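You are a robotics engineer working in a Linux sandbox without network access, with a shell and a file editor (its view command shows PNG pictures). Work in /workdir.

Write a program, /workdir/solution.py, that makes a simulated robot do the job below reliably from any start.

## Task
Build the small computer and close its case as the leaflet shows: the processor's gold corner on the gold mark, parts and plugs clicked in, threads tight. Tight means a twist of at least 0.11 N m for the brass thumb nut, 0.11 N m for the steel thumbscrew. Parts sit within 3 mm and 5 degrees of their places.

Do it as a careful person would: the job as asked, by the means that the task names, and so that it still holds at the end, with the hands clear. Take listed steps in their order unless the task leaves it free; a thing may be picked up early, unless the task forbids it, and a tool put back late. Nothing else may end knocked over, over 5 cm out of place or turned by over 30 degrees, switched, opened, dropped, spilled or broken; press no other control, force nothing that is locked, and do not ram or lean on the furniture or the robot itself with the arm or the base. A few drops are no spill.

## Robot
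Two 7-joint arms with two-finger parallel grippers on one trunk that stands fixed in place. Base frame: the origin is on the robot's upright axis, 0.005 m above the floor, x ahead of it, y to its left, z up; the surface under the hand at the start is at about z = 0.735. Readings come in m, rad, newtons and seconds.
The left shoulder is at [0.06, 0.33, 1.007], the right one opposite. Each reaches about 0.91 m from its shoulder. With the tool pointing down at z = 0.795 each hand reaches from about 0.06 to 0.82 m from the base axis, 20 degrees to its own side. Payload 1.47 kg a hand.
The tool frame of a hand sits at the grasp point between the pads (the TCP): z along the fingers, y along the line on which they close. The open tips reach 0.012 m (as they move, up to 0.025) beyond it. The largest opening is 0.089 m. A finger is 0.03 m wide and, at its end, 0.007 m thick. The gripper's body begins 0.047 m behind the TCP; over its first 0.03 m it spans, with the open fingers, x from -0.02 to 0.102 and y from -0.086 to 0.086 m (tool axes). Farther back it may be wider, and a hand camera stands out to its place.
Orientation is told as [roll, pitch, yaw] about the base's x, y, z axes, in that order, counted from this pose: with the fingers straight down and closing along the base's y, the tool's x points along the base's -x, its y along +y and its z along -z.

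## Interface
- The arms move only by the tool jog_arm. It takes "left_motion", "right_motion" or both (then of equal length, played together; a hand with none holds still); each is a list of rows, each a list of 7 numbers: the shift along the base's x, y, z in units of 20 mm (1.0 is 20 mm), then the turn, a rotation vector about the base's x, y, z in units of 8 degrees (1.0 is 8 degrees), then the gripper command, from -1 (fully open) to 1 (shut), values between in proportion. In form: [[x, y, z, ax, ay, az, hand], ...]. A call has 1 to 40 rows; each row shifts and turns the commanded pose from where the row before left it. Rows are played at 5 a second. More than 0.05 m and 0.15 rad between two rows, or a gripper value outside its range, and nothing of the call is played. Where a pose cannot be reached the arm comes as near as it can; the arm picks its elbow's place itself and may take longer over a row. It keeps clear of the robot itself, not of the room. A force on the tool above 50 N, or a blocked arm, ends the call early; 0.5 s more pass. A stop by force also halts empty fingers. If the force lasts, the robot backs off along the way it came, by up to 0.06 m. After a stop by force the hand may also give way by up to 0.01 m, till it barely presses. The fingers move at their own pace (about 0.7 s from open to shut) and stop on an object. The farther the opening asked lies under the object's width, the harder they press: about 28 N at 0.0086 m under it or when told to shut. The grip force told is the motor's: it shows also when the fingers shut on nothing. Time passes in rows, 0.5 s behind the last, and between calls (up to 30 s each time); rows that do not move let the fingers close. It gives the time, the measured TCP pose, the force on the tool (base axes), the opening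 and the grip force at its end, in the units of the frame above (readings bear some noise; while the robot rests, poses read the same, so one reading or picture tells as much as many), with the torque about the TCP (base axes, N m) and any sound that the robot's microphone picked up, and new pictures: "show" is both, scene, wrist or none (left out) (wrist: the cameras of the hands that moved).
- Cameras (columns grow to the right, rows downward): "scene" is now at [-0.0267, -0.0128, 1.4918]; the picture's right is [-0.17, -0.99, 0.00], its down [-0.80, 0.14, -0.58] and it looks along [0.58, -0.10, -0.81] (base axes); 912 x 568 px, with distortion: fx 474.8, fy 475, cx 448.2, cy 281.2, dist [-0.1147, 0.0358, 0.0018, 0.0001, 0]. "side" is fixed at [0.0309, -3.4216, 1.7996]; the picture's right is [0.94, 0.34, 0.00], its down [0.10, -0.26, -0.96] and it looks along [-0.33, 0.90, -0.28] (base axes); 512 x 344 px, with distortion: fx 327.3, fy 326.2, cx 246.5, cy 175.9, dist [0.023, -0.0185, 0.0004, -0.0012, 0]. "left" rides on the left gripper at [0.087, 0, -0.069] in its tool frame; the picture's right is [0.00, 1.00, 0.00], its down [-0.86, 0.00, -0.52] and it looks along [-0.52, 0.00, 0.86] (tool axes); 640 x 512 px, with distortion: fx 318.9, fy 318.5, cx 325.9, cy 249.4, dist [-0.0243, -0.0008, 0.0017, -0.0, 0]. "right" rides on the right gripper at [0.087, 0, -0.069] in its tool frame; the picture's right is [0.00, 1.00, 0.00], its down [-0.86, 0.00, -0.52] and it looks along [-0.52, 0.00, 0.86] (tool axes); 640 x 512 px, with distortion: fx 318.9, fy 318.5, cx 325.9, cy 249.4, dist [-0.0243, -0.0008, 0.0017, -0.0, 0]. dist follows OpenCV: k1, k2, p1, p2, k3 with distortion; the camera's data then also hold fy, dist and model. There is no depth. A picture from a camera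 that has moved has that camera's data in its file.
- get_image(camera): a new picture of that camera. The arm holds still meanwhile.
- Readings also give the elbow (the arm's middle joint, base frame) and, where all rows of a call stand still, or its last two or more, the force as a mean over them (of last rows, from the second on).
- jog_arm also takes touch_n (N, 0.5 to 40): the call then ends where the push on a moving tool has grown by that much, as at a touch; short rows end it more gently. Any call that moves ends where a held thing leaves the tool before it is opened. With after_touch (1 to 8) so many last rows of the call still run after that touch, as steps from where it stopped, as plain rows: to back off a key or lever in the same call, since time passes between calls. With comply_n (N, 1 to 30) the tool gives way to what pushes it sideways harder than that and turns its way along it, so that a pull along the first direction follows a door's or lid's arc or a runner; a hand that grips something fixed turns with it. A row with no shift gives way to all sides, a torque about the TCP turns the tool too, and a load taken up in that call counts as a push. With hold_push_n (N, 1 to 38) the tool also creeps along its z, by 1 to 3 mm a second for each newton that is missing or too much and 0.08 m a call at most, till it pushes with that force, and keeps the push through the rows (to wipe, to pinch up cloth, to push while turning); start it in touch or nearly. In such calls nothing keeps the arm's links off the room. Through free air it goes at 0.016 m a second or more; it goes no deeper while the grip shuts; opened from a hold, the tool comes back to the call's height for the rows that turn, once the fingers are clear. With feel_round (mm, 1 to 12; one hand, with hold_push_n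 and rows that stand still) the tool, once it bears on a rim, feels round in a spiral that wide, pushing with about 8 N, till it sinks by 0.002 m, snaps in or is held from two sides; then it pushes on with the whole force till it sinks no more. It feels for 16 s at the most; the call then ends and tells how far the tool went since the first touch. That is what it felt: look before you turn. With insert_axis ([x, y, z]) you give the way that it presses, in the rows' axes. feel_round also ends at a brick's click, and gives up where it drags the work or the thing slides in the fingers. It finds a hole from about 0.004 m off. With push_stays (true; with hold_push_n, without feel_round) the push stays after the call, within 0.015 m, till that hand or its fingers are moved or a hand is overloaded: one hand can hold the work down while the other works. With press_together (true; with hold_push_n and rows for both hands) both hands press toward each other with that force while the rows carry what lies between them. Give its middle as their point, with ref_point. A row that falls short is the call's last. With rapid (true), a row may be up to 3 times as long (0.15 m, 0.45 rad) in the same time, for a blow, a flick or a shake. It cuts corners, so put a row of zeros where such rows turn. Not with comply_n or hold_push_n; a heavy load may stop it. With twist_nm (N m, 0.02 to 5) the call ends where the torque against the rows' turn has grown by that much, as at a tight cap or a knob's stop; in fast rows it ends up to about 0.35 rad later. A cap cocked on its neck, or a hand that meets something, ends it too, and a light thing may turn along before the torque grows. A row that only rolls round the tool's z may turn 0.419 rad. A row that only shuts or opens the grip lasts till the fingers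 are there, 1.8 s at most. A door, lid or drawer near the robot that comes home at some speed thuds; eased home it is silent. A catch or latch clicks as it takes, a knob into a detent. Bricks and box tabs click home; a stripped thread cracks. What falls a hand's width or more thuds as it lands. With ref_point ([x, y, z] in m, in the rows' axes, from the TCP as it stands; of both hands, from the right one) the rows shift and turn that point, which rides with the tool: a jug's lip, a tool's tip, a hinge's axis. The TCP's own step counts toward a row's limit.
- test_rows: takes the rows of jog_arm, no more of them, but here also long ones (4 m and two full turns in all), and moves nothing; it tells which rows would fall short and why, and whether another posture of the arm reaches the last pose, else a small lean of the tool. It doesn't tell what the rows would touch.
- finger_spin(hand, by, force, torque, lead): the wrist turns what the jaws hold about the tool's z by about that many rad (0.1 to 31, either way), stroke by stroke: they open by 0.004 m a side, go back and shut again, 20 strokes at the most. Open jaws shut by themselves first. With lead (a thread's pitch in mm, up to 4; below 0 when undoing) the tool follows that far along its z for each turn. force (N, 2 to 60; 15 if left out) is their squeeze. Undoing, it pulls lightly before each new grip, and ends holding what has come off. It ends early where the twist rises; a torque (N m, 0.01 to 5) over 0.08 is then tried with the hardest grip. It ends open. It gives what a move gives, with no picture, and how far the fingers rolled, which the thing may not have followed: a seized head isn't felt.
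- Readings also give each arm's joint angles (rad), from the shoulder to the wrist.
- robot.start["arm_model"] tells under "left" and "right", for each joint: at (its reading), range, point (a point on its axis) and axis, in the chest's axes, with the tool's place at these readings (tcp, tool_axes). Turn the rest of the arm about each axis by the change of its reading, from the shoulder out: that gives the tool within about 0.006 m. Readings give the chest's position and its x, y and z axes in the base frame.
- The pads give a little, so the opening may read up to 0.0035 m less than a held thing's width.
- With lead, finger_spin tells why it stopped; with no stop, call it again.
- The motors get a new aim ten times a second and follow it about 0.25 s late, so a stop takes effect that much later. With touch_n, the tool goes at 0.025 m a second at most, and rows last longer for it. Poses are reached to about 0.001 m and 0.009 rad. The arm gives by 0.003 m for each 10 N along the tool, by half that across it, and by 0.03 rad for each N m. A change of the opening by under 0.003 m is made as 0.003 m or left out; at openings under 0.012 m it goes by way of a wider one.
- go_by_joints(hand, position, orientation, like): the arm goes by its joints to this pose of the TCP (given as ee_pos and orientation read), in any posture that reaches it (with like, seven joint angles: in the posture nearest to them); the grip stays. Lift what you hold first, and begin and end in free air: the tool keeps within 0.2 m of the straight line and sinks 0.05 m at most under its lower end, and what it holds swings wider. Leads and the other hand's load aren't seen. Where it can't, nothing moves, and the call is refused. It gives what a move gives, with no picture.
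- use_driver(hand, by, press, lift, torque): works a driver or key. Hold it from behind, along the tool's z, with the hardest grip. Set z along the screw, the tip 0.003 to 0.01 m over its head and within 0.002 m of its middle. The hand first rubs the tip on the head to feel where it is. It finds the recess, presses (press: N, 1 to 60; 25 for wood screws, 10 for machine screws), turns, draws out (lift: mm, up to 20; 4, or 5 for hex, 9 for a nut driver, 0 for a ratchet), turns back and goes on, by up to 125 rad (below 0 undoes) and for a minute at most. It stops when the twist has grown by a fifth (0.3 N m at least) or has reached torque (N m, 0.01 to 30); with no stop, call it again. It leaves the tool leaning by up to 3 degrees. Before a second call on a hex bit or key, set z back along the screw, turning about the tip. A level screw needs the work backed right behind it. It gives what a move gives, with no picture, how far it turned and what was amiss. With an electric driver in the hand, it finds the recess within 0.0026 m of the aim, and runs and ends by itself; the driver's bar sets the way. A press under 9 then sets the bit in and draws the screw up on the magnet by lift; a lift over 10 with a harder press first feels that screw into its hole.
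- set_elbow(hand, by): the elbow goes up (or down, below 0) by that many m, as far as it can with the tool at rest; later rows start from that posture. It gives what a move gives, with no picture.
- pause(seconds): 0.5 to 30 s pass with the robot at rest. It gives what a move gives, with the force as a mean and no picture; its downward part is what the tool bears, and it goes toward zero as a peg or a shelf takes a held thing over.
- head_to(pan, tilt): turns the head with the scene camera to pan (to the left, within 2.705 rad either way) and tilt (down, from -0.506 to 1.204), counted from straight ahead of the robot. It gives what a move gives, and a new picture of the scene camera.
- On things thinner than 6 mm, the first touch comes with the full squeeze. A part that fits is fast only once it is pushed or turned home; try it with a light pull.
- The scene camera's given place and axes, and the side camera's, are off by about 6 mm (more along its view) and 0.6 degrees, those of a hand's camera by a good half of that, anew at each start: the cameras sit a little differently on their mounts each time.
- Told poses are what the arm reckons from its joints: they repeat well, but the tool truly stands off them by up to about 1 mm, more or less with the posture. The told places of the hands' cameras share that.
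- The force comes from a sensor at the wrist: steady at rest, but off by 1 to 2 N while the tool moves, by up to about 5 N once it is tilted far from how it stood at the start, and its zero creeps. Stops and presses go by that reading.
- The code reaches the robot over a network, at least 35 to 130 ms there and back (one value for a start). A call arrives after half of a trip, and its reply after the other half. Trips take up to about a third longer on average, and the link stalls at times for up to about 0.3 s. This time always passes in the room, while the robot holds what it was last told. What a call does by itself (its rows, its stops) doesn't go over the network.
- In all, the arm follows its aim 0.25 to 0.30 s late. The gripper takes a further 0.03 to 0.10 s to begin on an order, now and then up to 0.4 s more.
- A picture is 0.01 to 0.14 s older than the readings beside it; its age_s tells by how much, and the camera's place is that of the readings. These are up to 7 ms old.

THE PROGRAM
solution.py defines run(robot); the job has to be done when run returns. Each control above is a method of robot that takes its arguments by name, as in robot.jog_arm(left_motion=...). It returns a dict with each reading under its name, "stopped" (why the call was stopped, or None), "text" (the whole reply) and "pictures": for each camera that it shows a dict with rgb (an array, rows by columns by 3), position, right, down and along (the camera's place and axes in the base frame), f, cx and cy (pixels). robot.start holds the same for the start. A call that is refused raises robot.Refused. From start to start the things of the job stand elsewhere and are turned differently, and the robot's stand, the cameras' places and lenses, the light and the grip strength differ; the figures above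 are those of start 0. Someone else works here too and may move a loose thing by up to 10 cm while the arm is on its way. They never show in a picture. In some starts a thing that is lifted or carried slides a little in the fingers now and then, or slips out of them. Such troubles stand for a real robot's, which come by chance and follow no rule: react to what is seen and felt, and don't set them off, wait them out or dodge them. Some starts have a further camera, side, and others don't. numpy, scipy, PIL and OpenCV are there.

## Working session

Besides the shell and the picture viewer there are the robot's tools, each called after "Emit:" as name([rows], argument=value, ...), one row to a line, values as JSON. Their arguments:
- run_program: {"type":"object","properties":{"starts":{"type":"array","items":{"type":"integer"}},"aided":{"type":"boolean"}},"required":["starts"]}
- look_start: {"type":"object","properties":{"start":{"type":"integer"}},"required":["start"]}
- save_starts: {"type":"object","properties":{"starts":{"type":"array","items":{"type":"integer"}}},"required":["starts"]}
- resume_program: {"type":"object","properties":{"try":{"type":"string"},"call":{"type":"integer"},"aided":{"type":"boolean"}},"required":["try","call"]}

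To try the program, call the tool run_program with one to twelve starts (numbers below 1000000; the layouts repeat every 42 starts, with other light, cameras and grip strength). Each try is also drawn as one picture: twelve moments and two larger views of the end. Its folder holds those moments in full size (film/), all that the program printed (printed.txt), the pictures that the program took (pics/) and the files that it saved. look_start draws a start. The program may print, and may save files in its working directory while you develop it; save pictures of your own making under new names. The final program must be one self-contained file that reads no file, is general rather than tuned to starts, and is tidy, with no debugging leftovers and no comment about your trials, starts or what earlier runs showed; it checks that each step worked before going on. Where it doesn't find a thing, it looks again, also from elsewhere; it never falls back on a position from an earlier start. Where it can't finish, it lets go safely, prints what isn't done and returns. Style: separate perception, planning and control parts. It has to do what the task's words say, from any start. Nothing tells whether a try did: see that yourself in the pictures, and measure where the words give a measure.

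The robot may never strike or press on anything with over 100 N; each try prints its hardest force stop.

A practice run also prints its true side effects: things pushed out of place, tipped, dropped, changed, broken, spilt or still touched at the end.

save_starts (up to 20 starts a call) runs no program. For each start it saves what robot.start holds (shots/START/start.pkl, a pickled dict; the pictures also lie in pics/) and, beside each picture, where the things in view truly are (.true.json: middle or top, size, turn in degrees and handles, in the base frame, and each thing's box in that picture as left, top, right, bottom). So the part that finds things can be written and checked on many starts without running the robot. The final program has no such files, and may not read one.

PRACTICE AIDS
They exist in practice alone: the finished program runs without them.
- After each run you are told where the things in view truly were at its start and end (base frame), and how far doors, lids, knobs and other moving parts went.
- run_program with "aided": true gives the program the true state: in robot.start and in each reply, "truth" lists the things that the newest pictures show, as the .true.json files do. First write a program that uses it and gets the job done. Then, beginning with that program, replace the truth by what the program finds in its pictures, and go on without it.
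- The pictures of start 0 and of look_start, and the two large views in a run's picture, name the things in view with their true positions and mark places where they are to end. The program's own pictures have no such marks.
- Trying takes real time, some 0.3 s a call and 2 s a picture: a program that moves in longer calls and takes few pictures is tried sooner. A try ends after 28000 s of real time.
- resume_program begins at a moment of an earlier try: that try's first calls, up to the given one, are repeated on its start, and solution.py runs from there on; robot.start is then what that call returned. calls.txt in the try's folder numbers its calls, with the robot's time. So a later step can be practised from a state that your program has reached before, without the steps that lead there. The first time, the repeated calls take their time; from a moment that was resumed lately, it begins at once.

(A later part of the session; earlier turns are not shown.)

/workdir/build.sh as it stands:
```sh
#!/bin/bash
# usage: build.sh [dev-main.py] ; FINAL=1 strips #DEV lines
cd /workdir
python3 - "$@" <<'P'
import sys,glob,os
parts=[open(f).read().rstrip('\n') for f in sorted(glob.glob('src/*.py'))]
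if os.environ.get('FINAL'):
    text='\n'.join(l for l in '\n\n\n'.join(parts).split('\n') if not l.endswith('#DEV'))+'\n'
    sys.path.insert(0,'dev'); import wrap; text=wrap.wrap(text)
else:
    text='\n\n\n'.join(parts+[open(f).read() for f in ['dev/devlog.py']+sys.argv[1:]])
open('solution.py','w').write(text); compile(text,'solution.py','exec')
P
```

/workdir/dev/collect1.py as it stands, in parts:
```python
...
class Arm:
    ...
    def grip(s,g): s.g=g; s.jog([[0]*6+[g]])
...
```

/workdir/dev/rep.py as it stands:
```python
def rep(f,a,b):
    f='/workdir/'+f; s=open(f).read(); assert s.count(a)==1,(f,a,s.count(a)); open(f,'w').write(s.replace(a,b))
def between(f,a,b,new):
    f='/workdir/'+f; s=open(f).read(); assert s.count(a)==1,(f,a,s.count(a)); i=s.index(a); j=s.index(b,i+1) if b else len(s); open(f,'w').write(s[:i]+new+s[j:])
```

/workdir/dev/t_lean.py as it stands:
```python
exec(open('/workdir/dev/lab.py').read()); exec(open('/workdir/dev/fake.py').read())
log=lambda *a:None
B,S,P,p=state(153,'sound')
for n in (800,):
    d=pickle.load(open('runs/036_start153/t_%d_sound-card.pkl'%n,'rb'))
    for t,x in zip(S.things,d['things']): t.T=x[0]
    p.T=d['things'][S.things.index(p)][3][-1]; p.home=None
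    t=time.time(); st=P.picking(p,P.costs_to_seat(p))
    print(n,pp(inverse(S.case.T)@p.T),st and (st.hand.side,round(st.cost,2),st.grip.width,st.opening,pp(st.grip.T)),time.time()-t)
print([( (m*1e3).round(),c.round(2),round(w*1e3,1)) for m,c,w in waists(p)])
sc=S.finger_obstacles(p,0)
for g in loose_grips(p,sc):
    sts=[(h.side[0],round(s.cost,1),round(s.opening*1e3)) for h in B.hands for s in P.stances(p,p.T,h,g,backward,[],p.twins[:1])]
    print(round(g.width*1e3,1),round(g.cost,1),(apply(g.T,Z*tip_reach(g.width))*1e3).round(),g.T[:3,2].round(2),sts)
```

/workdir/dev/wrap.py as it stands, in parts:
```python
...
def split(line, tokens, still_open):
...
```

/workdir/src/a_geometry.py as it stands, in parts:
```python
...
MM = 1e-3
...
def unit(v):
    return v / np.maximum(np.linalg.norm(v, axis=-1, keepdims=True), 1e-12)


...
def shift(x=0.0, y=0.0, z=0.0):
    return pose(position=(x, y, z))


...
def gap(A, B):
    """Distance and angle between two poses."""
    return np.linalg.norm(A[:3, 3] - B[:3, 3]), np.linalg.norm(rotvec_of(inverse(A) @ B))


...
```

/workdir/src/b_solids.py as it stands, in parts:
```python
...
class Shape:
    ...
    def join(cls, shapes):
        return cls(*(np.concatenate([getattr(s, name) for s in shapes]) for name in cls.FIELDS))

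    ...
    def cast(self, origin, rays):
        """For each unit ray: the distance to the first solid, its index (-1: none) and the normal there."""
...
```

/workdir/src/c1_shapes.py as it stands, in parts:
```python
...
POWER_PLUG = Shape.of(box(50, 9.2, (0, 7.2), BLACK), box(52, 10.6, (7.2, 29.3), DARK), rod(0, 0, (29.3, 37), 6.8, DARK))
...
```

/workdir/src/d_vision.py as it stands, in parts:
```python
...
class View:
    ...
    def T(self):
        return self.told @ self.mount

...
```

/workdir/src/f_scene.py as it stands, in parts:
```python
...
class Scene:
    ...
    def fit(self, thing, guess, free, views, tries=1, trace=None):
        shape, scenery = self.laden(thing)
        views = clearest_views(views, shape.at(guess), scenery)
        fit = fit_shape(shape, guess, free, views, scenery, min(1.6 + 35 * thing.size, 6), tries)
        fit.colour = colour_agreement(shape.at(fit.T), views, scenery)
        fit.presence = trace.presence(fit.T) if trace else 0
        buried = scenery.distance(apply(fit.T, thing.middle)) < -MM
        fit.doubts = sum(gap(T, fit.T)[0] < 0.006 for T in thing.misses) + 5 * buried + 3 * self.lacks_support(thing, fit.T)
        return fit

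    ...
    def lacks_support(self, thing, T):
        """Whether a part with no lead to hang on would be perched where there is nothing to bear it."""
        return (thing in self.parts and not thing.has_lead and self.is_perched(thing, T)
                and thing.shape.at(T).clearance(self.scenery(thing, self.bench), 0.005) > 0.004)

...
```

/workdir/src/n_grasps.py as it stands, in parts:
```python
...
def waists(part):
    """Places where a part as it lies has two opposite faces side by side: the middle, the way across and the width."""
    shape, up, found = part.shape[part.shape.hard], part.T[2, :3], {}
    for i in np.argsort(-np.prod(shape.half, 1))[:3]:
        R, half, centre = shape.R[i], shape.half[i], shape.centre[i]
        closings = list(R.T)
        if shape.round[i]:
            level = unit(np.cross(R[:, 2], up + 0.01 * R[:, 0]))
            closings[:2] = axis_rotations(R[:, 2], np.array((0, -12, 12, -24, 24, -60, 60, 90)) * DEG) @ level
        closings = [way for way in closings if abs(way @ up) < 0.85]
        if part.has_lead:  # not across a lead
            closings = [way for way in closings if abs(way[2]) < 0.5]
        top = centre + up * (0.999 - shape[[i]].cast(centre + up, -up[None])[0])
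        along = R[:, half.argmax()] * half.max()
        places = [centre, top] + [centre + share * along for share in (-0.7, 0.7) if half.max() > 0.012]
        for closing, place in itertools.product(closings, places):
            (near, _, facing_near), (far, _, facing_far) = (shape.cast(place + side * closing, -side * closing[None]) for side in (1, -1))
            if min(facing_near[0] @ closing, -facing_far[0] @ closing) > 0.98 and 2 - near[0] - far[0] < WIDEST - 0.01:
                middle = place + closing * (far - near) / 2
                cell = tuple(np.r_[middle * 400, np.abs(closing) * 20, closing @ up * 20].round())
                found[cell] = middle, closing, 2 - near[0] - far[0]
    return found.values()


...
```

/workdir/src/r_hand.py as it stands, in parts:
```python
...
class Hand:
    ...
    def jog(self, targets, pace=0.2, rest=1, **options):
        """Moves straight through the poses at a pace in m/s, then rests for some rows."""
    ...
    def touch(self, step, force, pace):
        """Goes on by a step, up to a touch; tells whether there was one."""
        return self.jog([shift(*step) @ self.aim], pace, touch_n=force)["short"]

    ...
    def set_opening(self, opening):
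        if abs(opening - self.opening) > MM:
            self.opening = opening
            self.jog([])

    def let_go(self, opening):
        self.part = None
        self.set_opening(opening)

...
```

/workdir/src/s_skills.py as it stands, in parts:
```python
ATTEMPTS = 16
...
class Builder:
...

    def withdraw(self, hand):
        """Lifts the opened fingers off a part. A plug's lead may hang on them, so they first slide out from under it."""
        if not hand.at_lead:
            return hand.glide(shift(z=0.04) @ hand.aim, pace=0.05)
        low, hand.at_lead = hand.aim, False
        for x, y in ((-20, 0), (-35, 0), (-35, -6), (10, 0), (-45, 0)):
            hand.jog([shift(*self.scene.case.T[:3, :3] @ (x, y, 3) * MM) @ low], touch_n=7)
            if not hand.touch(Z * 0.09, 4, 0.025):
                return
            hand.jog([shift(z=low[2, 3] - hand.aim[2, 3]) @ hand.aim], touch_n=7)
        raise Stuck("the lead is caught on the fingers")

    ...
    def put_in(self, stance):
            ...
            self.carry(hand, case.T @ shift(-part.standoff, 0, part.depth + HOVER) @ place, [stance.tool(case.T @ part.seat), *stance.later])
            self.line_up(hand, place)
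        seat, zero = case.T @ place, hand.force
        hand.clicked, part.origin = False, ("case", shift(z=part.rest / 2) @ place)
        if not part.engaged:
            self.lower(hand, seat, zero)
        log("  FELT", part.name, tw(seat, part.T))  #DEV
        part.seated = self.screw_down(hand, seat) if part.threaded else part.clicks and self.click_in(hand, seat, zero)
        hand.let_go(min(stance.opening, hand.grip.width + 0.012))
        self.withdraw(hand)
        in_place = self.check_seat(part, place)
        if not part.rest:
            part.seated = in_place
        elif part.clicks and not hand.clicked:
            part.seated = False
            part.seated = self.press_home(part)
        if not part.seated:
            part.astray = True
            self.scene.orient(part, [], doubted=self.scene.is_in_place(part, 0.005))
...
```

```bash
cd /workdir && python3 - <<'E'
exec(open('/workdir/dev/rep.py').read())
rep('src/n_grasps.py','''        top = centre + up * (0.999 - shape[[i]].cast(centre + up, -up[None])[0])
        along = R[:, half.argmax()] * half.max()
        places = [centre, top] + [centre + share * along for share in (-0.7, 0.7) if half.max() > 0.012]
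        for closing, place in itertools.product(closings, places):
''','''        along = R[:, half.argmax()] * half.max()
        places = [centre] + [centre + share * along for share in (-0.7, 0.7) if half.max() > 0.012]
        for closing, place, at_top in itertools.product(closings, places, (False, True)):
            if at_top:
                rise = unit(up - closing * (closing @ up))
                place = place + rise * (0.999 - shape[[i]].cast(place + rise, -rise[None])[0])
''')
rep('src/s_skills.py','''        for x, y in ((-20, 0), (-35, 0), (-35, -6), (10, 0), (-45, 0)):
            hand.jog([shift(*self.scene.case.T[:3, :3] @ (x, y, 3) * MM) @ low], touch_n=7)
            if not hand.touch(Z * 0.09, 4, 0.025):
''','''        for pull, (x, y) in itertools.product((4, 7), ((-20, 0), (-10, -2), (-35, -2), (-35, -6), (10, 0), (-45, 0))):
            hand.jog([shift(*self.scene.case.T[:3, :3] @ (x, y, 3) * MM) @ low], touch_n=pull + 3)
            if not hand.touch(Z * 0.09, pull, 0.025):
''')
rep('src/s_skills.py','''    def withdraw(self, hand):
''','''    def release(self, hand, opening):
        """Lets go of a part in its seat. The power plug's lead leans on the finger beside the supply, so that one goes further off."""
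        sidesteps = 2 * (hand.part.shape is POWER_PLUG)
        hand.let_go(min(opening, hand.grip.width + 0.012))
        for _ in range(sidesteps):
            hand.touch(-0.002 * self.scene.case.T[:3, 1], 7, 0.02)
            hand.set_opening(hand.opening + 0.004)
        self.withdraw(hand)

    def withdraw(self, hand):
''')
rep('src/s_skills.py','''        hand.let_go(min(stance.opening, hand.grip.width + 0.012))
        self.withdraw(hand)
        in_place''','''        self.release(hand, stance.opening)
        in_place''')
E
./build.sh dev/full.py; OMP_NUM_THREADS=1 python3 dev/t_lean.py 2>&1 | cut -c1-200 | head -60; grep -n "class Fit" -A28 src/d_vision.py; cat src/ee_trace.py
```

```text
800 [ 51.4 111.5  24.7  34.5   7.4   4.7] ('right', 4.9, 0.0016, 0.019500000000000003, array([  4.6,  -0. ,  81.5, 180. ,  -8.9,   0. ])) 7.303992509841919
[(array([42., -7., 36.]), array([1., 0., 0.]), 19.0), (array([15., -1., 45.]), array([1., 0., 0.]), 73.2), (array([42., -7., 22.]), array([1., 0., 0.]), 19.0), (array([15., -1., 31.]), array([1., 0., 
1.6 1.3 [ 8. -0. 57.] [ 0.15  0.   -0.99] [('l', 0.9, 20), ('r', 0.9, 20)]
1.6 1.3 [ 8. -0. 57.] [ 0.15  0.   -0.99] [('l', 0.9, 20), ('r', 0.7, 20)]
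1.6 1.5 [12. -0. 55.] [ 0.39  0.   -0.92] [('l', 0.8, 10), ('r', 1.5, 10)]
1.6 1.5 [12. -0. 55.] [ 0.39  0.   -0.92] [('l', 0.8, 10), ('r', 1.2, 10)]
1.6 1.7 [13. -0. 58.] [ 0.55  0.   -0.84] [('l', 1.6, 8), ('r', 3.4, 8)]
1.6 1.7 [13. -0. 58.] [ 0.55  0.   -0.84] [('l', 1.6, 8), ('r', 2.1, 8)]
1.6 1.9 [14. -0. 61.] [ 0.67  0.   -0.74] [('l', 3.2, 6), ('r', 4.9, 6)]
1.6 1.9 [14. -0. 61.] [ 0.67  0.   -0.74] [('l', 3.2, 6), ('r', 4.9, 6)]
1.6 2.1 [14. -0. 63.] [ 0.76  0.   -0.65] [('l', 3.2, 6), ('r', 4.7, 6)]
1.6 1.5 [-39.  -0.  55.] [ 0.15  0.   -0.99] [('l', 3.2, 6), ('r', 3.6, 6)]
1.6 1.5 [-39.  -0.  55.] [ 0.15  0.   -0.99] [('l', 3.2, 6), ('r', 3.2, 6)]
1.6 2.1 [-51.  -0.  54.] [ 0.15  0.   -0.99] [('l', 1.7, 8), ('r', 2.2, 8)]
1.6 2.1 [-51.  -0.  54.] [ 0.15  0.   -0.99] [('l', 1.7, 8), ('r', 1.8, 8)]
1.6 1.8 [-41.  -0.  55.] [-0.09  0.   -1.  ] [('l', inf, 6), ('r', 4.9, 6)]
1.6 1.8 [-41.  -0.  55.] [-0.09  0.   -1.  ] [('l', inf, 6), ('r', 4.7, 6)]
1.6 2.4 [-53.  -0.  56.] [-0.09  0.   -1.  ] [('l', inf, 8), ('r', 1.9, 8)]
1.6 2.4 [-53.  -0.  56.] [-0.09  0.   -1.  ] [('l', inf, 8), ('r', 2.2, 8)]
1.6 2.1 [-39.  -0.  60.] [ 0.39  0.   -0.92] [('l', 2.7, 6), ('r', 3.9, 6)]
1.6 2.1 [-39.  -0.  60.] [ 0.39  0.   -0.92] [('l', 2.7, 6), ('r', 3.2, 6)]
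1.6 3.4 [-29.  -0.  67.] [ 0.39  0.   -0.92] [('l', 4.2, 5), ('r', 5.1, 5)]
1.6 3.4 [-29.  -0.  67.] [ 0.39  0.   -0.92] [('l', 4.2, 5), ('r', 4.6, 5)]
1.6 2.4 [-50.  -0.  55.] [ 0.39  0.   -0.92] [('l', 2.7, 6), ('r', 4.0, 6)]
1.6 2.4 [-50.  -0.  55.] [ 0.39  0.   -0.92] [('l', 2.7, 6), ('r', 3.3, 6)]
1.6 2.6 [-54.  -0.  59.] [-0.26  0.   -0.96] [('l', inf, 8), ('r', 2.0, 8)]
1.6 2.3 [-38.  -0.  60.] [ 0.55  0.   -0.84] [('l', 2.7, 6), ('r', 3.2, 6)]
1.6 2.3 [-38.  -0.  60.] [ 0.55  0.   -0.84] [('l', 2.7, 6), ('r', 3.2, 6)]
1.6 2.8 [-29.  -0.  68.] [ 0.55  0.   -0.84] [('l', 2.2, 8), ('r', 2.7, 8)]
1.6 2.8 [-29.  -0.  68.] [ 0.55  0.   -0.84] [('l', 2.2, 8), ('r', 2.7, 8)]
1.6 3.0 [-39.  -0.  61.] [ 0.67  0.   -0.74] [('l', 2.8, 6), ('r', 4.5, 6)]
1.6 3.0 [-39.  -0.  61.] [ 0.67  0.   -0.74] [('l', 2.8, 6), ('r', 3.8, 6)]
1.6 2.8 [-29.  -0.  68.] [ 0.67  0.   -0.74] [('l', 2.2, 8), ('r', 3.5, 8)]
1.6 2.8 [-29.  -0.  68.] [ 0.67  0.   -0.74] [('l', 2.2, 8), ('r', 4.0, 8)]
1.6 4.0 [-39.  -0.  62.] [ 0.76  0.   -0.65] [('l', 4.3, 5), ('r', 5.5, 5)]
1.6 4.0 [-39.  -0.  62.] [ 0.76  0.   -0.65] [('l', 4.3, 5), ('r', 5.9, 5)]
1.6 3.0 [-30.  -0.  70.] [ 0.76  0.   -0.65] [('l', 2.3, 8), ('r', 4.1, 8)]
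1.6 3.0 [-30.  -0.  70.] [ 0.76  0.   -0.65] [('l', 2.3, 8), ('r', 3.9, 8)]
1.6 2.5 [23. -0. 53.] [ 0.55  0.   -0.84] [('l', 3.7, 8), ('r', 5.5, 8)]
1.6 2.5 [23. -0. 53.] [ 0.55  0.   -0.84] [('l', 3.7, 8), ('r', 4.2, 8)]
55.8 1.5 [-34.  -8.  36.] [ 0.22 -0.98  0.  ] [('l', 0.8, 74), ('r', inf, 74)]
55.8 1.5 [-34.  -8.  36.] [ 0.22 -0.98  0.  ] [('l', 0.5, 74), ('r', inf, 74)]
55.8 2.1 [-46. -11.  36.] [ 0.22 -0.98  0.  ] [('l', 0.7, 74), ('r', inf, 74)]
55.8 2.1 [-46. -11.  36.] [ 0.22 -0.98  0.  ] [('l', 0.5, 74), ('r', inf, 74)]
55.8 2.1 [-24.  -1.  36.] [ 0.22 -0.98  0.  ] [('l', 0.8, 74), ('r', inf, 74)]
55.8 2.1 [-24.  -1.  36.] [ 0.22 -0.98  0.  ] [('l', 0.8, 74), ('r', inf, 74)]
55.8 2.1 [-34.  -4.  36.] [ 0.45 -0.89  0.  ] [('l', 0.6, 74), ('r', inf, 74)]
55.8 2.1 [-34.  -4.  36.] [ 0.45 -0.89  0.  ] [('l', 0.7, 74), ('r', inf, 74)]
55.8 2.3 [-45.  -9.  36.] [ 0.45 -0.89  0.  ] [('l', 4.4, 59), ('r', inf, 59)]
55.8 2.3 [-45.  -9.  36.] [ 0.45 -0.89  0.  ] [('l', 4.5, 59), ('r', inf, 59)]
55.8 2.3 [-22.  -2.  36.] [ 0.45 -0.89  0.  ] [('l', 0.6, 74), ('r', inf, 74)]
55.8 2.3 [-22.  -2.  36.] [ 0.45 -0.89  0.  ] [('l', 0.8, 74), ('r', inf, 74)]
55.8 1.7 [-36.  -8.  36.] [-0.02 -1.    0.  ] [('l', 0.6, 74), ('r', inf, 74)]
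55.8 2.3 [-48.  -8.  36.] [-0.02 -1.    0.  ] [('l', 0.4, 74), ('r', inf, 74)]
55.8 2.3 [-34.  -3.  36.] [ 0.6 -0.8  0. ] [('l', 0.7, 74), ('r', 1.0, 74)]
55.8 2.3 [-34.  -3.  36.] [ 0.6 -0.8  0. ] [('l', 0.7, 74), ('r', 1.0, 74)]
55.8 2.5 [-22.   1.  36.] [ 0.6 -0.8  0. ] [('l', 0.7, 74), ('r', 1.7, 74)]
55.8 2.5 [-22.   1.  36.] [ 0.6 -0.8  0. ] [('l', 0.7, 74), ('r', 1.7, 74)]
55.8 2.3 [-37.  -4.  36.] [-0.2  -0.98  0.  ] [('l', 1.6, 74), ('r', inf, 74)]
55.8 2.5 [-49.  -6.  36.] [-0.2  -0.98  0.  ] [('l', 1.2, 74), ('r', inf, 74)]
138:class Fit:
139-    """A fitted pose; support is the share of the expected edges that the pictures show in place."""
140-    T: np.ndarray
141-    support: float = 0.0
142-    count: int = 0
143-    covariance: np.ndarray = None
144-    colour: float = 0.0
145-    presence: float = 0.0
146-    doubts: int = 0
147-
148-    @property
149-    def merit(self):
150-        return self.support * (0.3 + self.colour) * (1 + 0.7 * self.presence) * min(1, self.count / 80) * 0.85 ** self.doubts
151-
152-
153-def search_edges(edges, T, free, tries):
154-    """The offsets (in units of the freedom, up to two) at which the edges best meet the pictures."""
155-    J = np.concatenate([e.jacobian(T) for e in edges]) @ free.T
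156-    weight = np.concatenate([e.weight for e in edges])
157-    sway = np.sqrt(np.mean(J ** 2, 0))
158-    reach = float(np.clip(2.2 * np.linalg.norm(J, axis=1).max(), 4, 45))
159-    response = np.concatenate([e.response(reach) for e in edges])
160-    thin = slice(None, None, 1 + len(J) // 400)
161-    J, weight, response = J[thin].astype(np.float32), weight[thin].astype(np.float32), response[thin]
162-    response = response / (response + 0.08)
163-    response -= 0.6 * ndimage.uniform_filter1d(response, 17, axis=1)
164-    rows, random = np.arange(len(J)) * response.shape[1], np.random.default_rng(0)
165-    offsets = np.vstack([np.zeros(len(free)), random.uniform(-2, 2, (2500, len(free)))])
166-    mesh = (np.prod(np.maximum(4 * sway, 1)) / len(offsets)) ** (1 / max(1, np.sum(4 * sway > 1)))
def changes(view, earlier, level, alike):
    """How clearly (0 to 1) each pixel differs from an earlier view from the same station. Mere shade counts only as far as `alike` says."""
    points = view.eye * (1, 1, 0) + [(x, y, level) for x in (-0.15, 0.15) for y in (-0.2, 0.2)]
    warp = cv2.findHomography(earlier.project(points), view.project(points))[0]
    old = cv2.warpPerspective(earlier.rgb, warp, view.rgb.shape[1::-1], borderMode=cv2.BORDER_REPLICATE)
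    new, old = (np.log(cv2.GaussianBlur(rgb.astype(np.float32), (0, 0), 0.8) + 30) for rgb in (view.rgb, old))
    old += np.median(new - old, (0, 1))
    apart = cv2.medianBlur(new - np.clip(new, cv2.erode(old, None), cv2.dilate(old, None)), 3)
    shade = apart @ LUMA
    return 1 - np.exp(-np.sum((apart - shade[..., None]) ** 2, 2) / 0.06 ** 2 - (0.2 + alike) * (shade / 0.18) ** 2)


class Trace:
    """For each cell over the bench: how much the changes in the views speak for (1) or against (-1) a lost part."""
    CELL, LAYERS = 0.003, 55

    def __init__(self, part, former, pairs, bench, scenery):
        self.part, self.points = part, part.shape.inner_points(60)
        corners = bench.corners()
        self.origin = np.r_[corners.min(0)[:2], corners[:, 2].max()]
        tops = np.zeros(self.cells(corners).max(0)[:2], np.float32)
        for cells in sorted(self.cells(scenery.corners()).reshape(-1, 8, 3), key=lambda cells: cells[:, 2].max()):
            cv2.fillConvexPoly(tops, cv2.convexHull(cells[:, 1::-1].astype(np.int32)), float(cells[:, 2].max()))
        self.ground = self.origin[2] + self.CELL * cv2.erode(tops, np.ones((5, 5)))
        middles = self.origin + self.CELL * (np.dstack([*np.indices(tops.shape), 0 * tops]) + 0.5)
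        self.volume = np.zeros((*tops.shape, self.LAYERS), np.float32)
        count = np.zeros(self.volume.shape, np.uint8)
        for view, old in pairs:
            alike = kinship(view.rgb, part.shape).clip(0, 1)
            changed = changes(view, old, self.origin[2], alike)
            present = np.where(silhouette(view, part.shape.at(former)), np.maximum(1 - changed, 0.6 * alike), changed)
            hidden = silhouette(view, Shape.join([view.blinds, old.blinds]))[::3, ::3]
            for layer in reversed(range(self.LAYERS)):
                pixels = view.project(middles + layer * self.CELL * Z)
                shown = np.nonzero(view.shows(pixels))
                columns, rows = pixels[shown].round().astype(int).T
                seen, solid = ~hidden[rows // 3, columns // 3], tops[shown] > layer
                self.volume[(*shown, layer)] += seen * (2 * present[rows, columns] - 1)
                count[(*shown, layer)] += seen
                hidden[rows[solid] // 3, columns[solid] // 3] = True
        self.volume /= count + np.float32(0.5)

    def cells(self, points):
        return ((points - self.origin) / self.CELL).astype(int)

    def look_up(self, table, points):
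        cells = np.moveaxis(self.cells(points), -1, 0)[:table.ndim]
        return table.flat[np.ravel_multi_index(cells, table.shape, "clip")]

    def presence(self, T, offset=0):
        """How well the part fills the trace at a pose and an offset from it; either may be an array of them."""
        return self.look_up(self.volume, apply(T, self.points) + offset).mean(-1)

    def spots(self):
        """The places on the bench over which the trace is strongest."""
        blur = 0.5 * np.median(self.part.bounds.half) / self.CELL
        strength = functools.reduce(np.maximum, (cv2.GaussianBlur(layer.T.clip(0, 1) ** 2, (0, 0), blur) for layer in self.volume.T))
        strongest_near = ndimage.maximum_filter(strength, int(2.5 * self.part.size / self.CELL))
        is_peak = (strength == strongest_near) & (strength > 0.02 + 0.4 * strength.max())
        cells = np.argwhere(is_peak)[np.argsort(-strength[is_peak])[:3]]
        log("  trace", [(((self.origin[:2] + self.CELL * cell) * 1e3).astype(int).tolist(), round(float(strength[tuple(cell)]), 2)) for cell in cells])  #DEV
        return [self.origin + self.CELL * np.r_[cell + 0.5, 0] for cell in cells]

    def placement(self, spot, attitude, play):
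        """How well the part can fill the trace near a spot, and its pose then. It is kept on or over the ground, and within some play of an attitude."""
        random, corners = np.random.default_rng(0), self.part.shape[self.part.shape.hard].corners()
        spreads = np.r_[0.4 * self.part.size * np.ones(2), 0.02, play, play, np.pi]
        best = np.r_[spot[:2], np.zeros(4)][None]
        for share, count in ((1, 1000), (0.3, 400), (0.1, 200)):
            scatter = share * spreads * random.normal(size=(count, 6))
            options = np.vstack([best, np.repeat(best, count // len(best), 0) + scatter])
            poses = np.tile(np.eye(4), (len(options), 1, 1))
            poses[:, :3, :3], poses[:, :2, 3] = Rotation.from_euler("xyz", options[:, 3:]).as_matrix(), options[:, :2]
            poses, hover = poses @ attitude, options[:, 2].clip(0, None)
            points = apply(poses, self.points)
            foot = np.max(self.look_up(self.ground, points) - points[..., 2], 1) + points[..., 2].min(1)
            poses[:, 2, 3] += foot + hover - apply(poses, corners)[..., 2].min(1)
            scores = self.presence(poses) - 2 * hover
            best, spreads[5] = options[np.argsort(-scores)[:10]], 0.5
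        T = poses[scores.argmax()]
        return scores.max() * np.linalg.det(np.cov(apply(T, self.points)[:, :2].T)) ** 0.25, T

    def flat_poses(self):
        """Poses in which the part may lie: on each of its faces at each spot."""
        return [self.placement(spot, T, 0)[1] for spot in self.spots for T in self.part.rests]

    def tipped_poses(self):
        """The likeliest poses among all that the part can take."""
        options = [self.placement(spot, T, 10 * DEG) for T in self.part.rests + self.part.leanings() for spot in self.spots]
        return [T for _, T in sorted(options, key=lambda option: -option[0])[:16]]
```

```bash
cd /workdir && awk '/PART sound/{f=1} f' runs/036_start153/log.txt | grep -v "^      #\|anchor\|swept" | cut -c1-230 | sed -n 1,90p
```

```text
PART sound card cpu 135
  pick left 1 cost 0.12 width 1.6 open 19.5 [ 612.5  201.4  815.4 -180.    -0.    -7.4]
    follow card holder near 0.49 far 0.49 c 0.36 n 426 moved [-0.03 -0.61 -0.    0.    0.    0.12]
    follow sound card near 0.75 far 0.74 c 0.48 n 147 moved [ 0.01 -0.05 -0.04  0.02  0.01 -0.08]
  seat cost 0.11 open 19.5 [ 543.9   61.3  826.7 -180.     0.    -4.3]
FAILED <run_path>.Failed: it slipped out of the fingers
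PART sound card cpu 137
  trace [([541, 38], 0.56)]
search card holder (0.24 s0.32 c0.46 p0.00 n1177 [622. 256. 751.])
search card holder (0.24 s0.31 c0.46 p0.00 n1179 [622. 256. 751.]) (0.15 s0.21 c0.42 p0.00 n886 [660. 242. 751.]) (0.13 s0.17 c0.45 p0.00 n1058 [628. 308. 751.])
  at home sound card s0.14 c0.14 p-0.42 n641 [-1.   -0.06  0.17  1.83 -0.56  0.57]
search sound card (0.35 s0.28 c0.55 p0.62 n397 [571.  33. 753.]) (0.16 s0.16 c0.43 p0.55 n416 [544.  29. 810.]) (0.15 s0.18 c0.29 p0.56 n562 [570.  36. 767.])
search sound card (0.47 s0.37 c0.62 p0.51 n352 [551.  38. 769.]) (0.47 s0.43 c0.43 p0.72 n702 [539.  47. 797.]) (0.41 s0.35 c0.53 p0.58 n447 [532.  30. 782.])
    settle sound card 0.40 0.40 [ 0.45 -0.55  0.45 -0.66 -1.03 -0.6 ] [-2.92 -5.2   0.42 -5.26  1.68 -7.57]
  pick right 8 cost 13.41 width 55.8 open 60.0 [562.1  55.  803.5 153.  -12.6   2.1]
    follow sound card near 0.49 far 0.65 c 0.78 n 92 moved [  3.12 -10.21   0.02   0.34   0.77   1.82]
  nudge right [550.3  31.7 803.7 180.   21.8 125.6] [-26.17  36.61   0.  ]
FAILED <run_path>.Blocked: the right hand was stopped on its way
PART sound card cpu 166
  trace [([541, 38], 0.56)]
search sound card (0.36 s0.27 c0.64 p0.64 n378 [565.  35. 753.]) (0.33 s0.30 c0.50 p0.56 n431 [547.  36. 769.]) (0.31 s0.24 c0.63 p0.54 n353 [546.  19. 803.])
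search sound card (1.23 s0.73 c0.83 p0.71 n565 [539.  35. 790.]) (0.52 s0.35 c0.66 p0.82 n478 [560.  37. 784.]) (0.44 s0.35 c0.63 p0.49 n387 [551.  36. 773.])
    settle sound card 0.73 0.74 [ 0.02 -0.03  0.01 -0.    0.01  0.01] [ 0.02 -0.05 -0.03  0.02  0.    0.03]
  nudge left [538.8  35.2 828.3 180.    0.   45.3] [-32.01  31.63   0.  ]
FAILED <run_path>.Failed: the fingers have no room to take the sound card
PART sound card cpu 175
  trace [([541, 35], 0.55)]
search sound card (0.38 s0.29 c0.60 p0.65 n380 [518.  40. 806.])
search sound card (1.07 s0.76 c0.82 p0.70 n562 [538.  35. 790.])
    settle sound card 0.76 0.76 [-0.02 -0.01 -0.01 -0.    0.01  0.02] [-0.03 -0.02 -0.02 -0.02  0.05 -0.  ]
  nudge left [537.6  35.2 828.7 180.    0.   45.3] [-31.97  31.67   0.  ]
FAILED <run_path>.Failed: the fingers have no room to take the sound card
PART sound card cpu 184
  trace [([541, 38], 0.57)]
search sound card (0.61 s0.45 c0.71 p0.49 n351 [533.  34. 757.]) (0.32 s0.32 c0.55 p0.26 n426 [554.  31. 767.]) (0.15 s0.16 c0.33 p0.62 n598 [545.  34. 814.])
search sound card (0.60 s0.38 c0.69 p0.80 n605 [517.  35. 792.]) (0.42 s0.33 c0.59 p0.56 n414 [548.  39. 775.]) (0.40 s0.30 c0.71 p0.46 n390 [536.  35. 785.])
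    settle sound card 0.74 0.74 [ 0.02  0.01 -0.01  0.   -0.01 -0.01] [ 0.02 -0.   -0.02  0.01  0.01 -0.01]
  nudge left [536.2  35.3 827.5 180.    0.  112.7] [-17.38  41.51   0.  ]
FAILED <run_path>.Failed: the fingers have no room to take the sound card
PART sound card cpu 193
  trace [([541, 38], 0.56)]
search sound card (0.71 s0.51 c0.72 p0.51 n336 [531.  35. 756.]) (0.30 s0.23 c0.61 p0.63 n449 [549.  23. 812.]) (0.12 s0.18 c0.22 p0.40 n375 [577.  30. 762.])
search sound card (0.60 s0.38 c0.69 p0.84 n605 [518.  35. 793.]) (0.40 s0.31 c0.65 p0.51 n379 [545.  34. 783.]) (0.35 s0.31 c0.49 p0.61 n336 [569.  31. 764.])
    settle sound card 0.49 0.50 [ 0.14 -0.34  0.96 -0.02 -0.15 -0.05] [-0.05  0.74  0.87  1.43 -0.16  0.28]
  pick left 8 cost 10.86 width 1.0 open 18.9 [ 483.2   77.4  784.2 -172.6   13.9   92. ]
    follow sound card near 0.34 far 0.36 c 0.69 n 154 moved [-0.22  1.27  0.24  0.24 -0.89  0.41]
  trace [([541, 38], 0.57)]
search sound card (0.35 s0.33 c0.49 p0.47 n398 [546.  31. 767.]) (0.32 s0.23 c0.64 p0.69 n390 [560.  34. 753.]) (0.31 s0.24 c0.61 p0.61 n338 [550.  21. 804.])
search sound card (0.53 s0.36 c0.63 p0.82 n608 [515.  35. 792.]) (0.45 s0.34 c0.73 p0.45 n383 [534.  34. 783.]) (0.45 s0.31 c0.69 p0.65 n326 [553.  32. 769.])
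    settle sound card 0.76 0.76 [ 0.01 -0.    0.    0.   -0.01 -0.01] [-0.    0.02  0.02  0.03  0.02  0.  ]
  nudge left [ 535.5   35.6  828.3 -180.     0.  -157.1] [-17.51  41.45   0.  ]
FAILED <run_path>.Failed: the fingers have no room to take the sound card
PART sound card cpu 210
  trace [([541, 38], 0.57)]
search sound card (0.42 s0.30 c0.68 p0.66 n282 [554.  34. 750.]) (0.17 s0.18 c0.42 p0.42 n403 [545.  23. 800.]) (0.06 s0.15 c0.09 p0.15 n288 [576.  32. 755.])
search sound card (0.48 s0.34 c0.70 p0.61 n304 [553.  32. 769.]) (0.42 s0.34 c0.58 p0.56 n418 [548.  39. 774.]) (0.38 s0.28 c0.72 p0.48 n393 [535.  34. 784.])
    settle sound card 0.73 0.72 [-0.02  0.02 -0.01 -0.01  0.03  0.04] [-0.04 -0.22 -0.19  0.01  0.03 -0.17]
  nudge left [535.   35.5 827.1 180.    0.   23. ] [-17.61  41.41   0.  ]
FAILED <run_path>.Failed: the fingers have no room to take the sound card
PART sound card cpu 218
  trace [([541, 38], 0.57)]
search sound card (0.38 s0.28 c0.65 p0.64 n370 [565.  35. 748.]) (0.28 s0.18 c0.72 p0.72 n348 [538.  32. 796.]) (0.16 s0.19 c0.28 p0.58 n523 [571.  36. 768.])
search sound card (0.66 s0.40 c0.74 p0.85 n584 [518.  36. 792.]) (0.65 s0.47 c0.73 p0.47 n392 [532.  32. 779.]) (0.57 s0.75 c0.82 p0.75 n573 [534.  36. 790.])
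    settle sound card 0.42 0.41 [ 3.03  0.21  0.35  0.01 -0.02 -0.03] [ 3.25 -0.07  0.03 -0.06 -0.15  0.08]
  nudge left [521.4  35.5 830.1 180.    0.  -67.1] [-17.53  41.44   0.  ]
FAILED <run_path>.Failed: the fingers have no room to take the sound card
PART sound card cpu 225
  trace [([541, 38], 0.57)]
search sound card (0.75 s0.53 c0.72 p0.55 n309 [529.  36. 759.]) (0.26 s0.17 c0.77 p0.64 n336 [539.  31. 793.]) (0.26 s0.24 c0.50 p0.47 n460 [546.  33. 769.])
search sound card (0.58 s0.38 c0.67 p0.84 n608 [514.  36. 793.]) (0.52 s0.35 c0.66 p0.78 n473 [555.  38. 783.]) (0.45 s0.39 c0.58 p0.43 n292 [548.  35. 759.])
    settle sound card 0.48 0.52 [-0.01  0.3  -1.61 -0.01 -0.04 -0.01] [-0.2  -4.87 -1.36 -4.9  -0.11  0.63]
  pick left 8 cost 9.41 width 64.3 open 82.2 [ 538.2   24.1  782.4 -169.4  -13.8   -3.5]
    follow sound card near 0.29 far 0.35 c 0.32 n 96 moved [ 5.01 -0.3   0.09  0.01 -0.02  0.25]
  trace [([541, 38], 0.57)]
search sound card (0.40 s0.30 c0.57 p0.74 n336 [566.  36. 750.]) (0.30 s0.24 c0.52 p0.69 n589 [552.  49. 810.])
search sound card (0.51 s0.34 c0.67 p0.78 n615 [513.  36. 793.]) (0.50 s0.36 c0.75 p0.48 n381 [532.  34. 783.]) (0.49 s0.35 c0.71 p0.58 n318 [545.  32. 771.])
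    settle sound card 0.41 0.40 [ 0.03 -0.04  0.02 -0.    0.01  0.01] [ 0.03 -0.1  -0.05 -0.05 -0.17  0.09]
  nudge left [522.1  35.8 829.6 180.    0.  -67. ] [-17.58  41.42   0.  ]
FAILED <run_path>.Failed: the fingers have no room to take the sound card
PART sound card cpu 242
  trace [([541, 38], 0.57)]
search sound card (0.52 s0.35 c0.73 p0.65 n268 [556.  33. 797.]) (0.30 s0.23 c0.58 p0.71 n328 [566.  34. 755.]) (0.19 s0.24 c0.28 p0.54 n501 [575.  30. 762.])
search sound card (0.23 s0.39 c0.43 p0.76 n720 [533.  47. 798.])
    settle sound card 0.75 0.76 [ 0.08  0.04  0.01 -0.    0.02  0.03] [ 0.26  0.03  0.04 -0.02 -0.31  0.23]
  nudge left [532.2  35.9 828.1 180.    0.   23.2] [-17.73  41.36   0.  ]
FAILED <run_path>.Failed: the fingers have no room to take the sound card
PART sound card cpu 250
  trace [([541, 38], 0.57)]
search sound card (0.42 s0.30 c0.64 p0.67 n353 [565.  35. 752.]) (0.30 s0.19 c0.72 p0.77 n408 [541.  34. 799.]) (0.17 s0.20 c0.30 p0.55 n485 [574.  34. 762.])
search sound card (0.82 s0.65 c0.83 p0.77 n582 [532.  37. 794.]) (0.81 s0.65 c0.82 p0.77 n585 [532.  37. 794.]) (0.37 s0.33 c0.46 p0.69 n725 [532.  49. 797.])
```

```bash
cd /workdir && python3 - <<'E'
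exec(open('/workdir/dev/rep.py').read())
rep('src/f_scene.py','''        fit.doubts = sum(gap(T, fit.T)[0] < 0.006 for T in thing.misses) + 5 * buried + 3 * self.lacks_support(thing, fit.T)
''','''        beyond_doubt = fit.support > 0.65 and fit.count > 200
        misses = 0 if beyond_doubt else sum(gap(T, fit.T)[0] < 0.006 for T in thing.misses)
        fit.doubts = misses + 5 * buried + 3 * self.lacks_support(thing, fit.T)
''')
s=open('dev/exp.py').read().split('\n')
s[0]="ONLY={146:'memory data_plug power_plug',148:'memory data_plug power_plug',141:'memory data_plug power_plug',139:'memory data_plug power_plug',153:'processor cooler sound!',150:'processor cooler network!',151:'heat_sink! cell!',154:'processor cooler memory!',155:'processor! cooler!',156:'fan! rear_disk!'}; ATTEMPTS=8; SKIP=True; SEED=38"
open('dev/exp.py','w').write('\n'.join(s))
E
./build.sh dev/exp.py && grep -n 'Part(f\?"' src/c2_parts.py | cut -c1-90
```

```text
113:    return Part("processor", PROCESSOR, (UPRIGHT, OVERTURNED), home=("tray", shift_mm(
118:    return Part("cooler", COOLER, (UPRIGHT, OVERTURNED, (90, 0)), twins=turns(2),
124:    return [Part(f"{name} thumb nut", NUT, ((0, 82.7), OVERTURNED), twins=turns(12),
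133:    return Part("clock cell", CELL, ((0, 90),), twins=turns(2), home=("tray", shift_mm
140:    return Part("heat sink", HEAT_SINK, (UPRIGHT, OVERTURNED, (90, 0), (0, 90)), twins
148:    return [Part(f"{name} memory module", MEMORY, (*ON_SIDES, OVERTURNED),
156:    return [Part(f"{name} card", shape, ((90, -8.7), (-90, -0.7), (0, 90)),
166:    return Part("case fan", FAN, ((0, -90), UPRIGHT),
198:    return [Part(f"{name} disk", DISK, ((0, 90),), twins=turns(2), home=("disk holder"
205:    return Part("hood", HOOD, seat=shift_mm(2, 2, 5), depth=118 * MM, grips=top_pinch(
210:    return [Part(f"{name} thumbscrew", SCREW, ((0, 90), (0, 59), OVERTURNED), twins=tu
```

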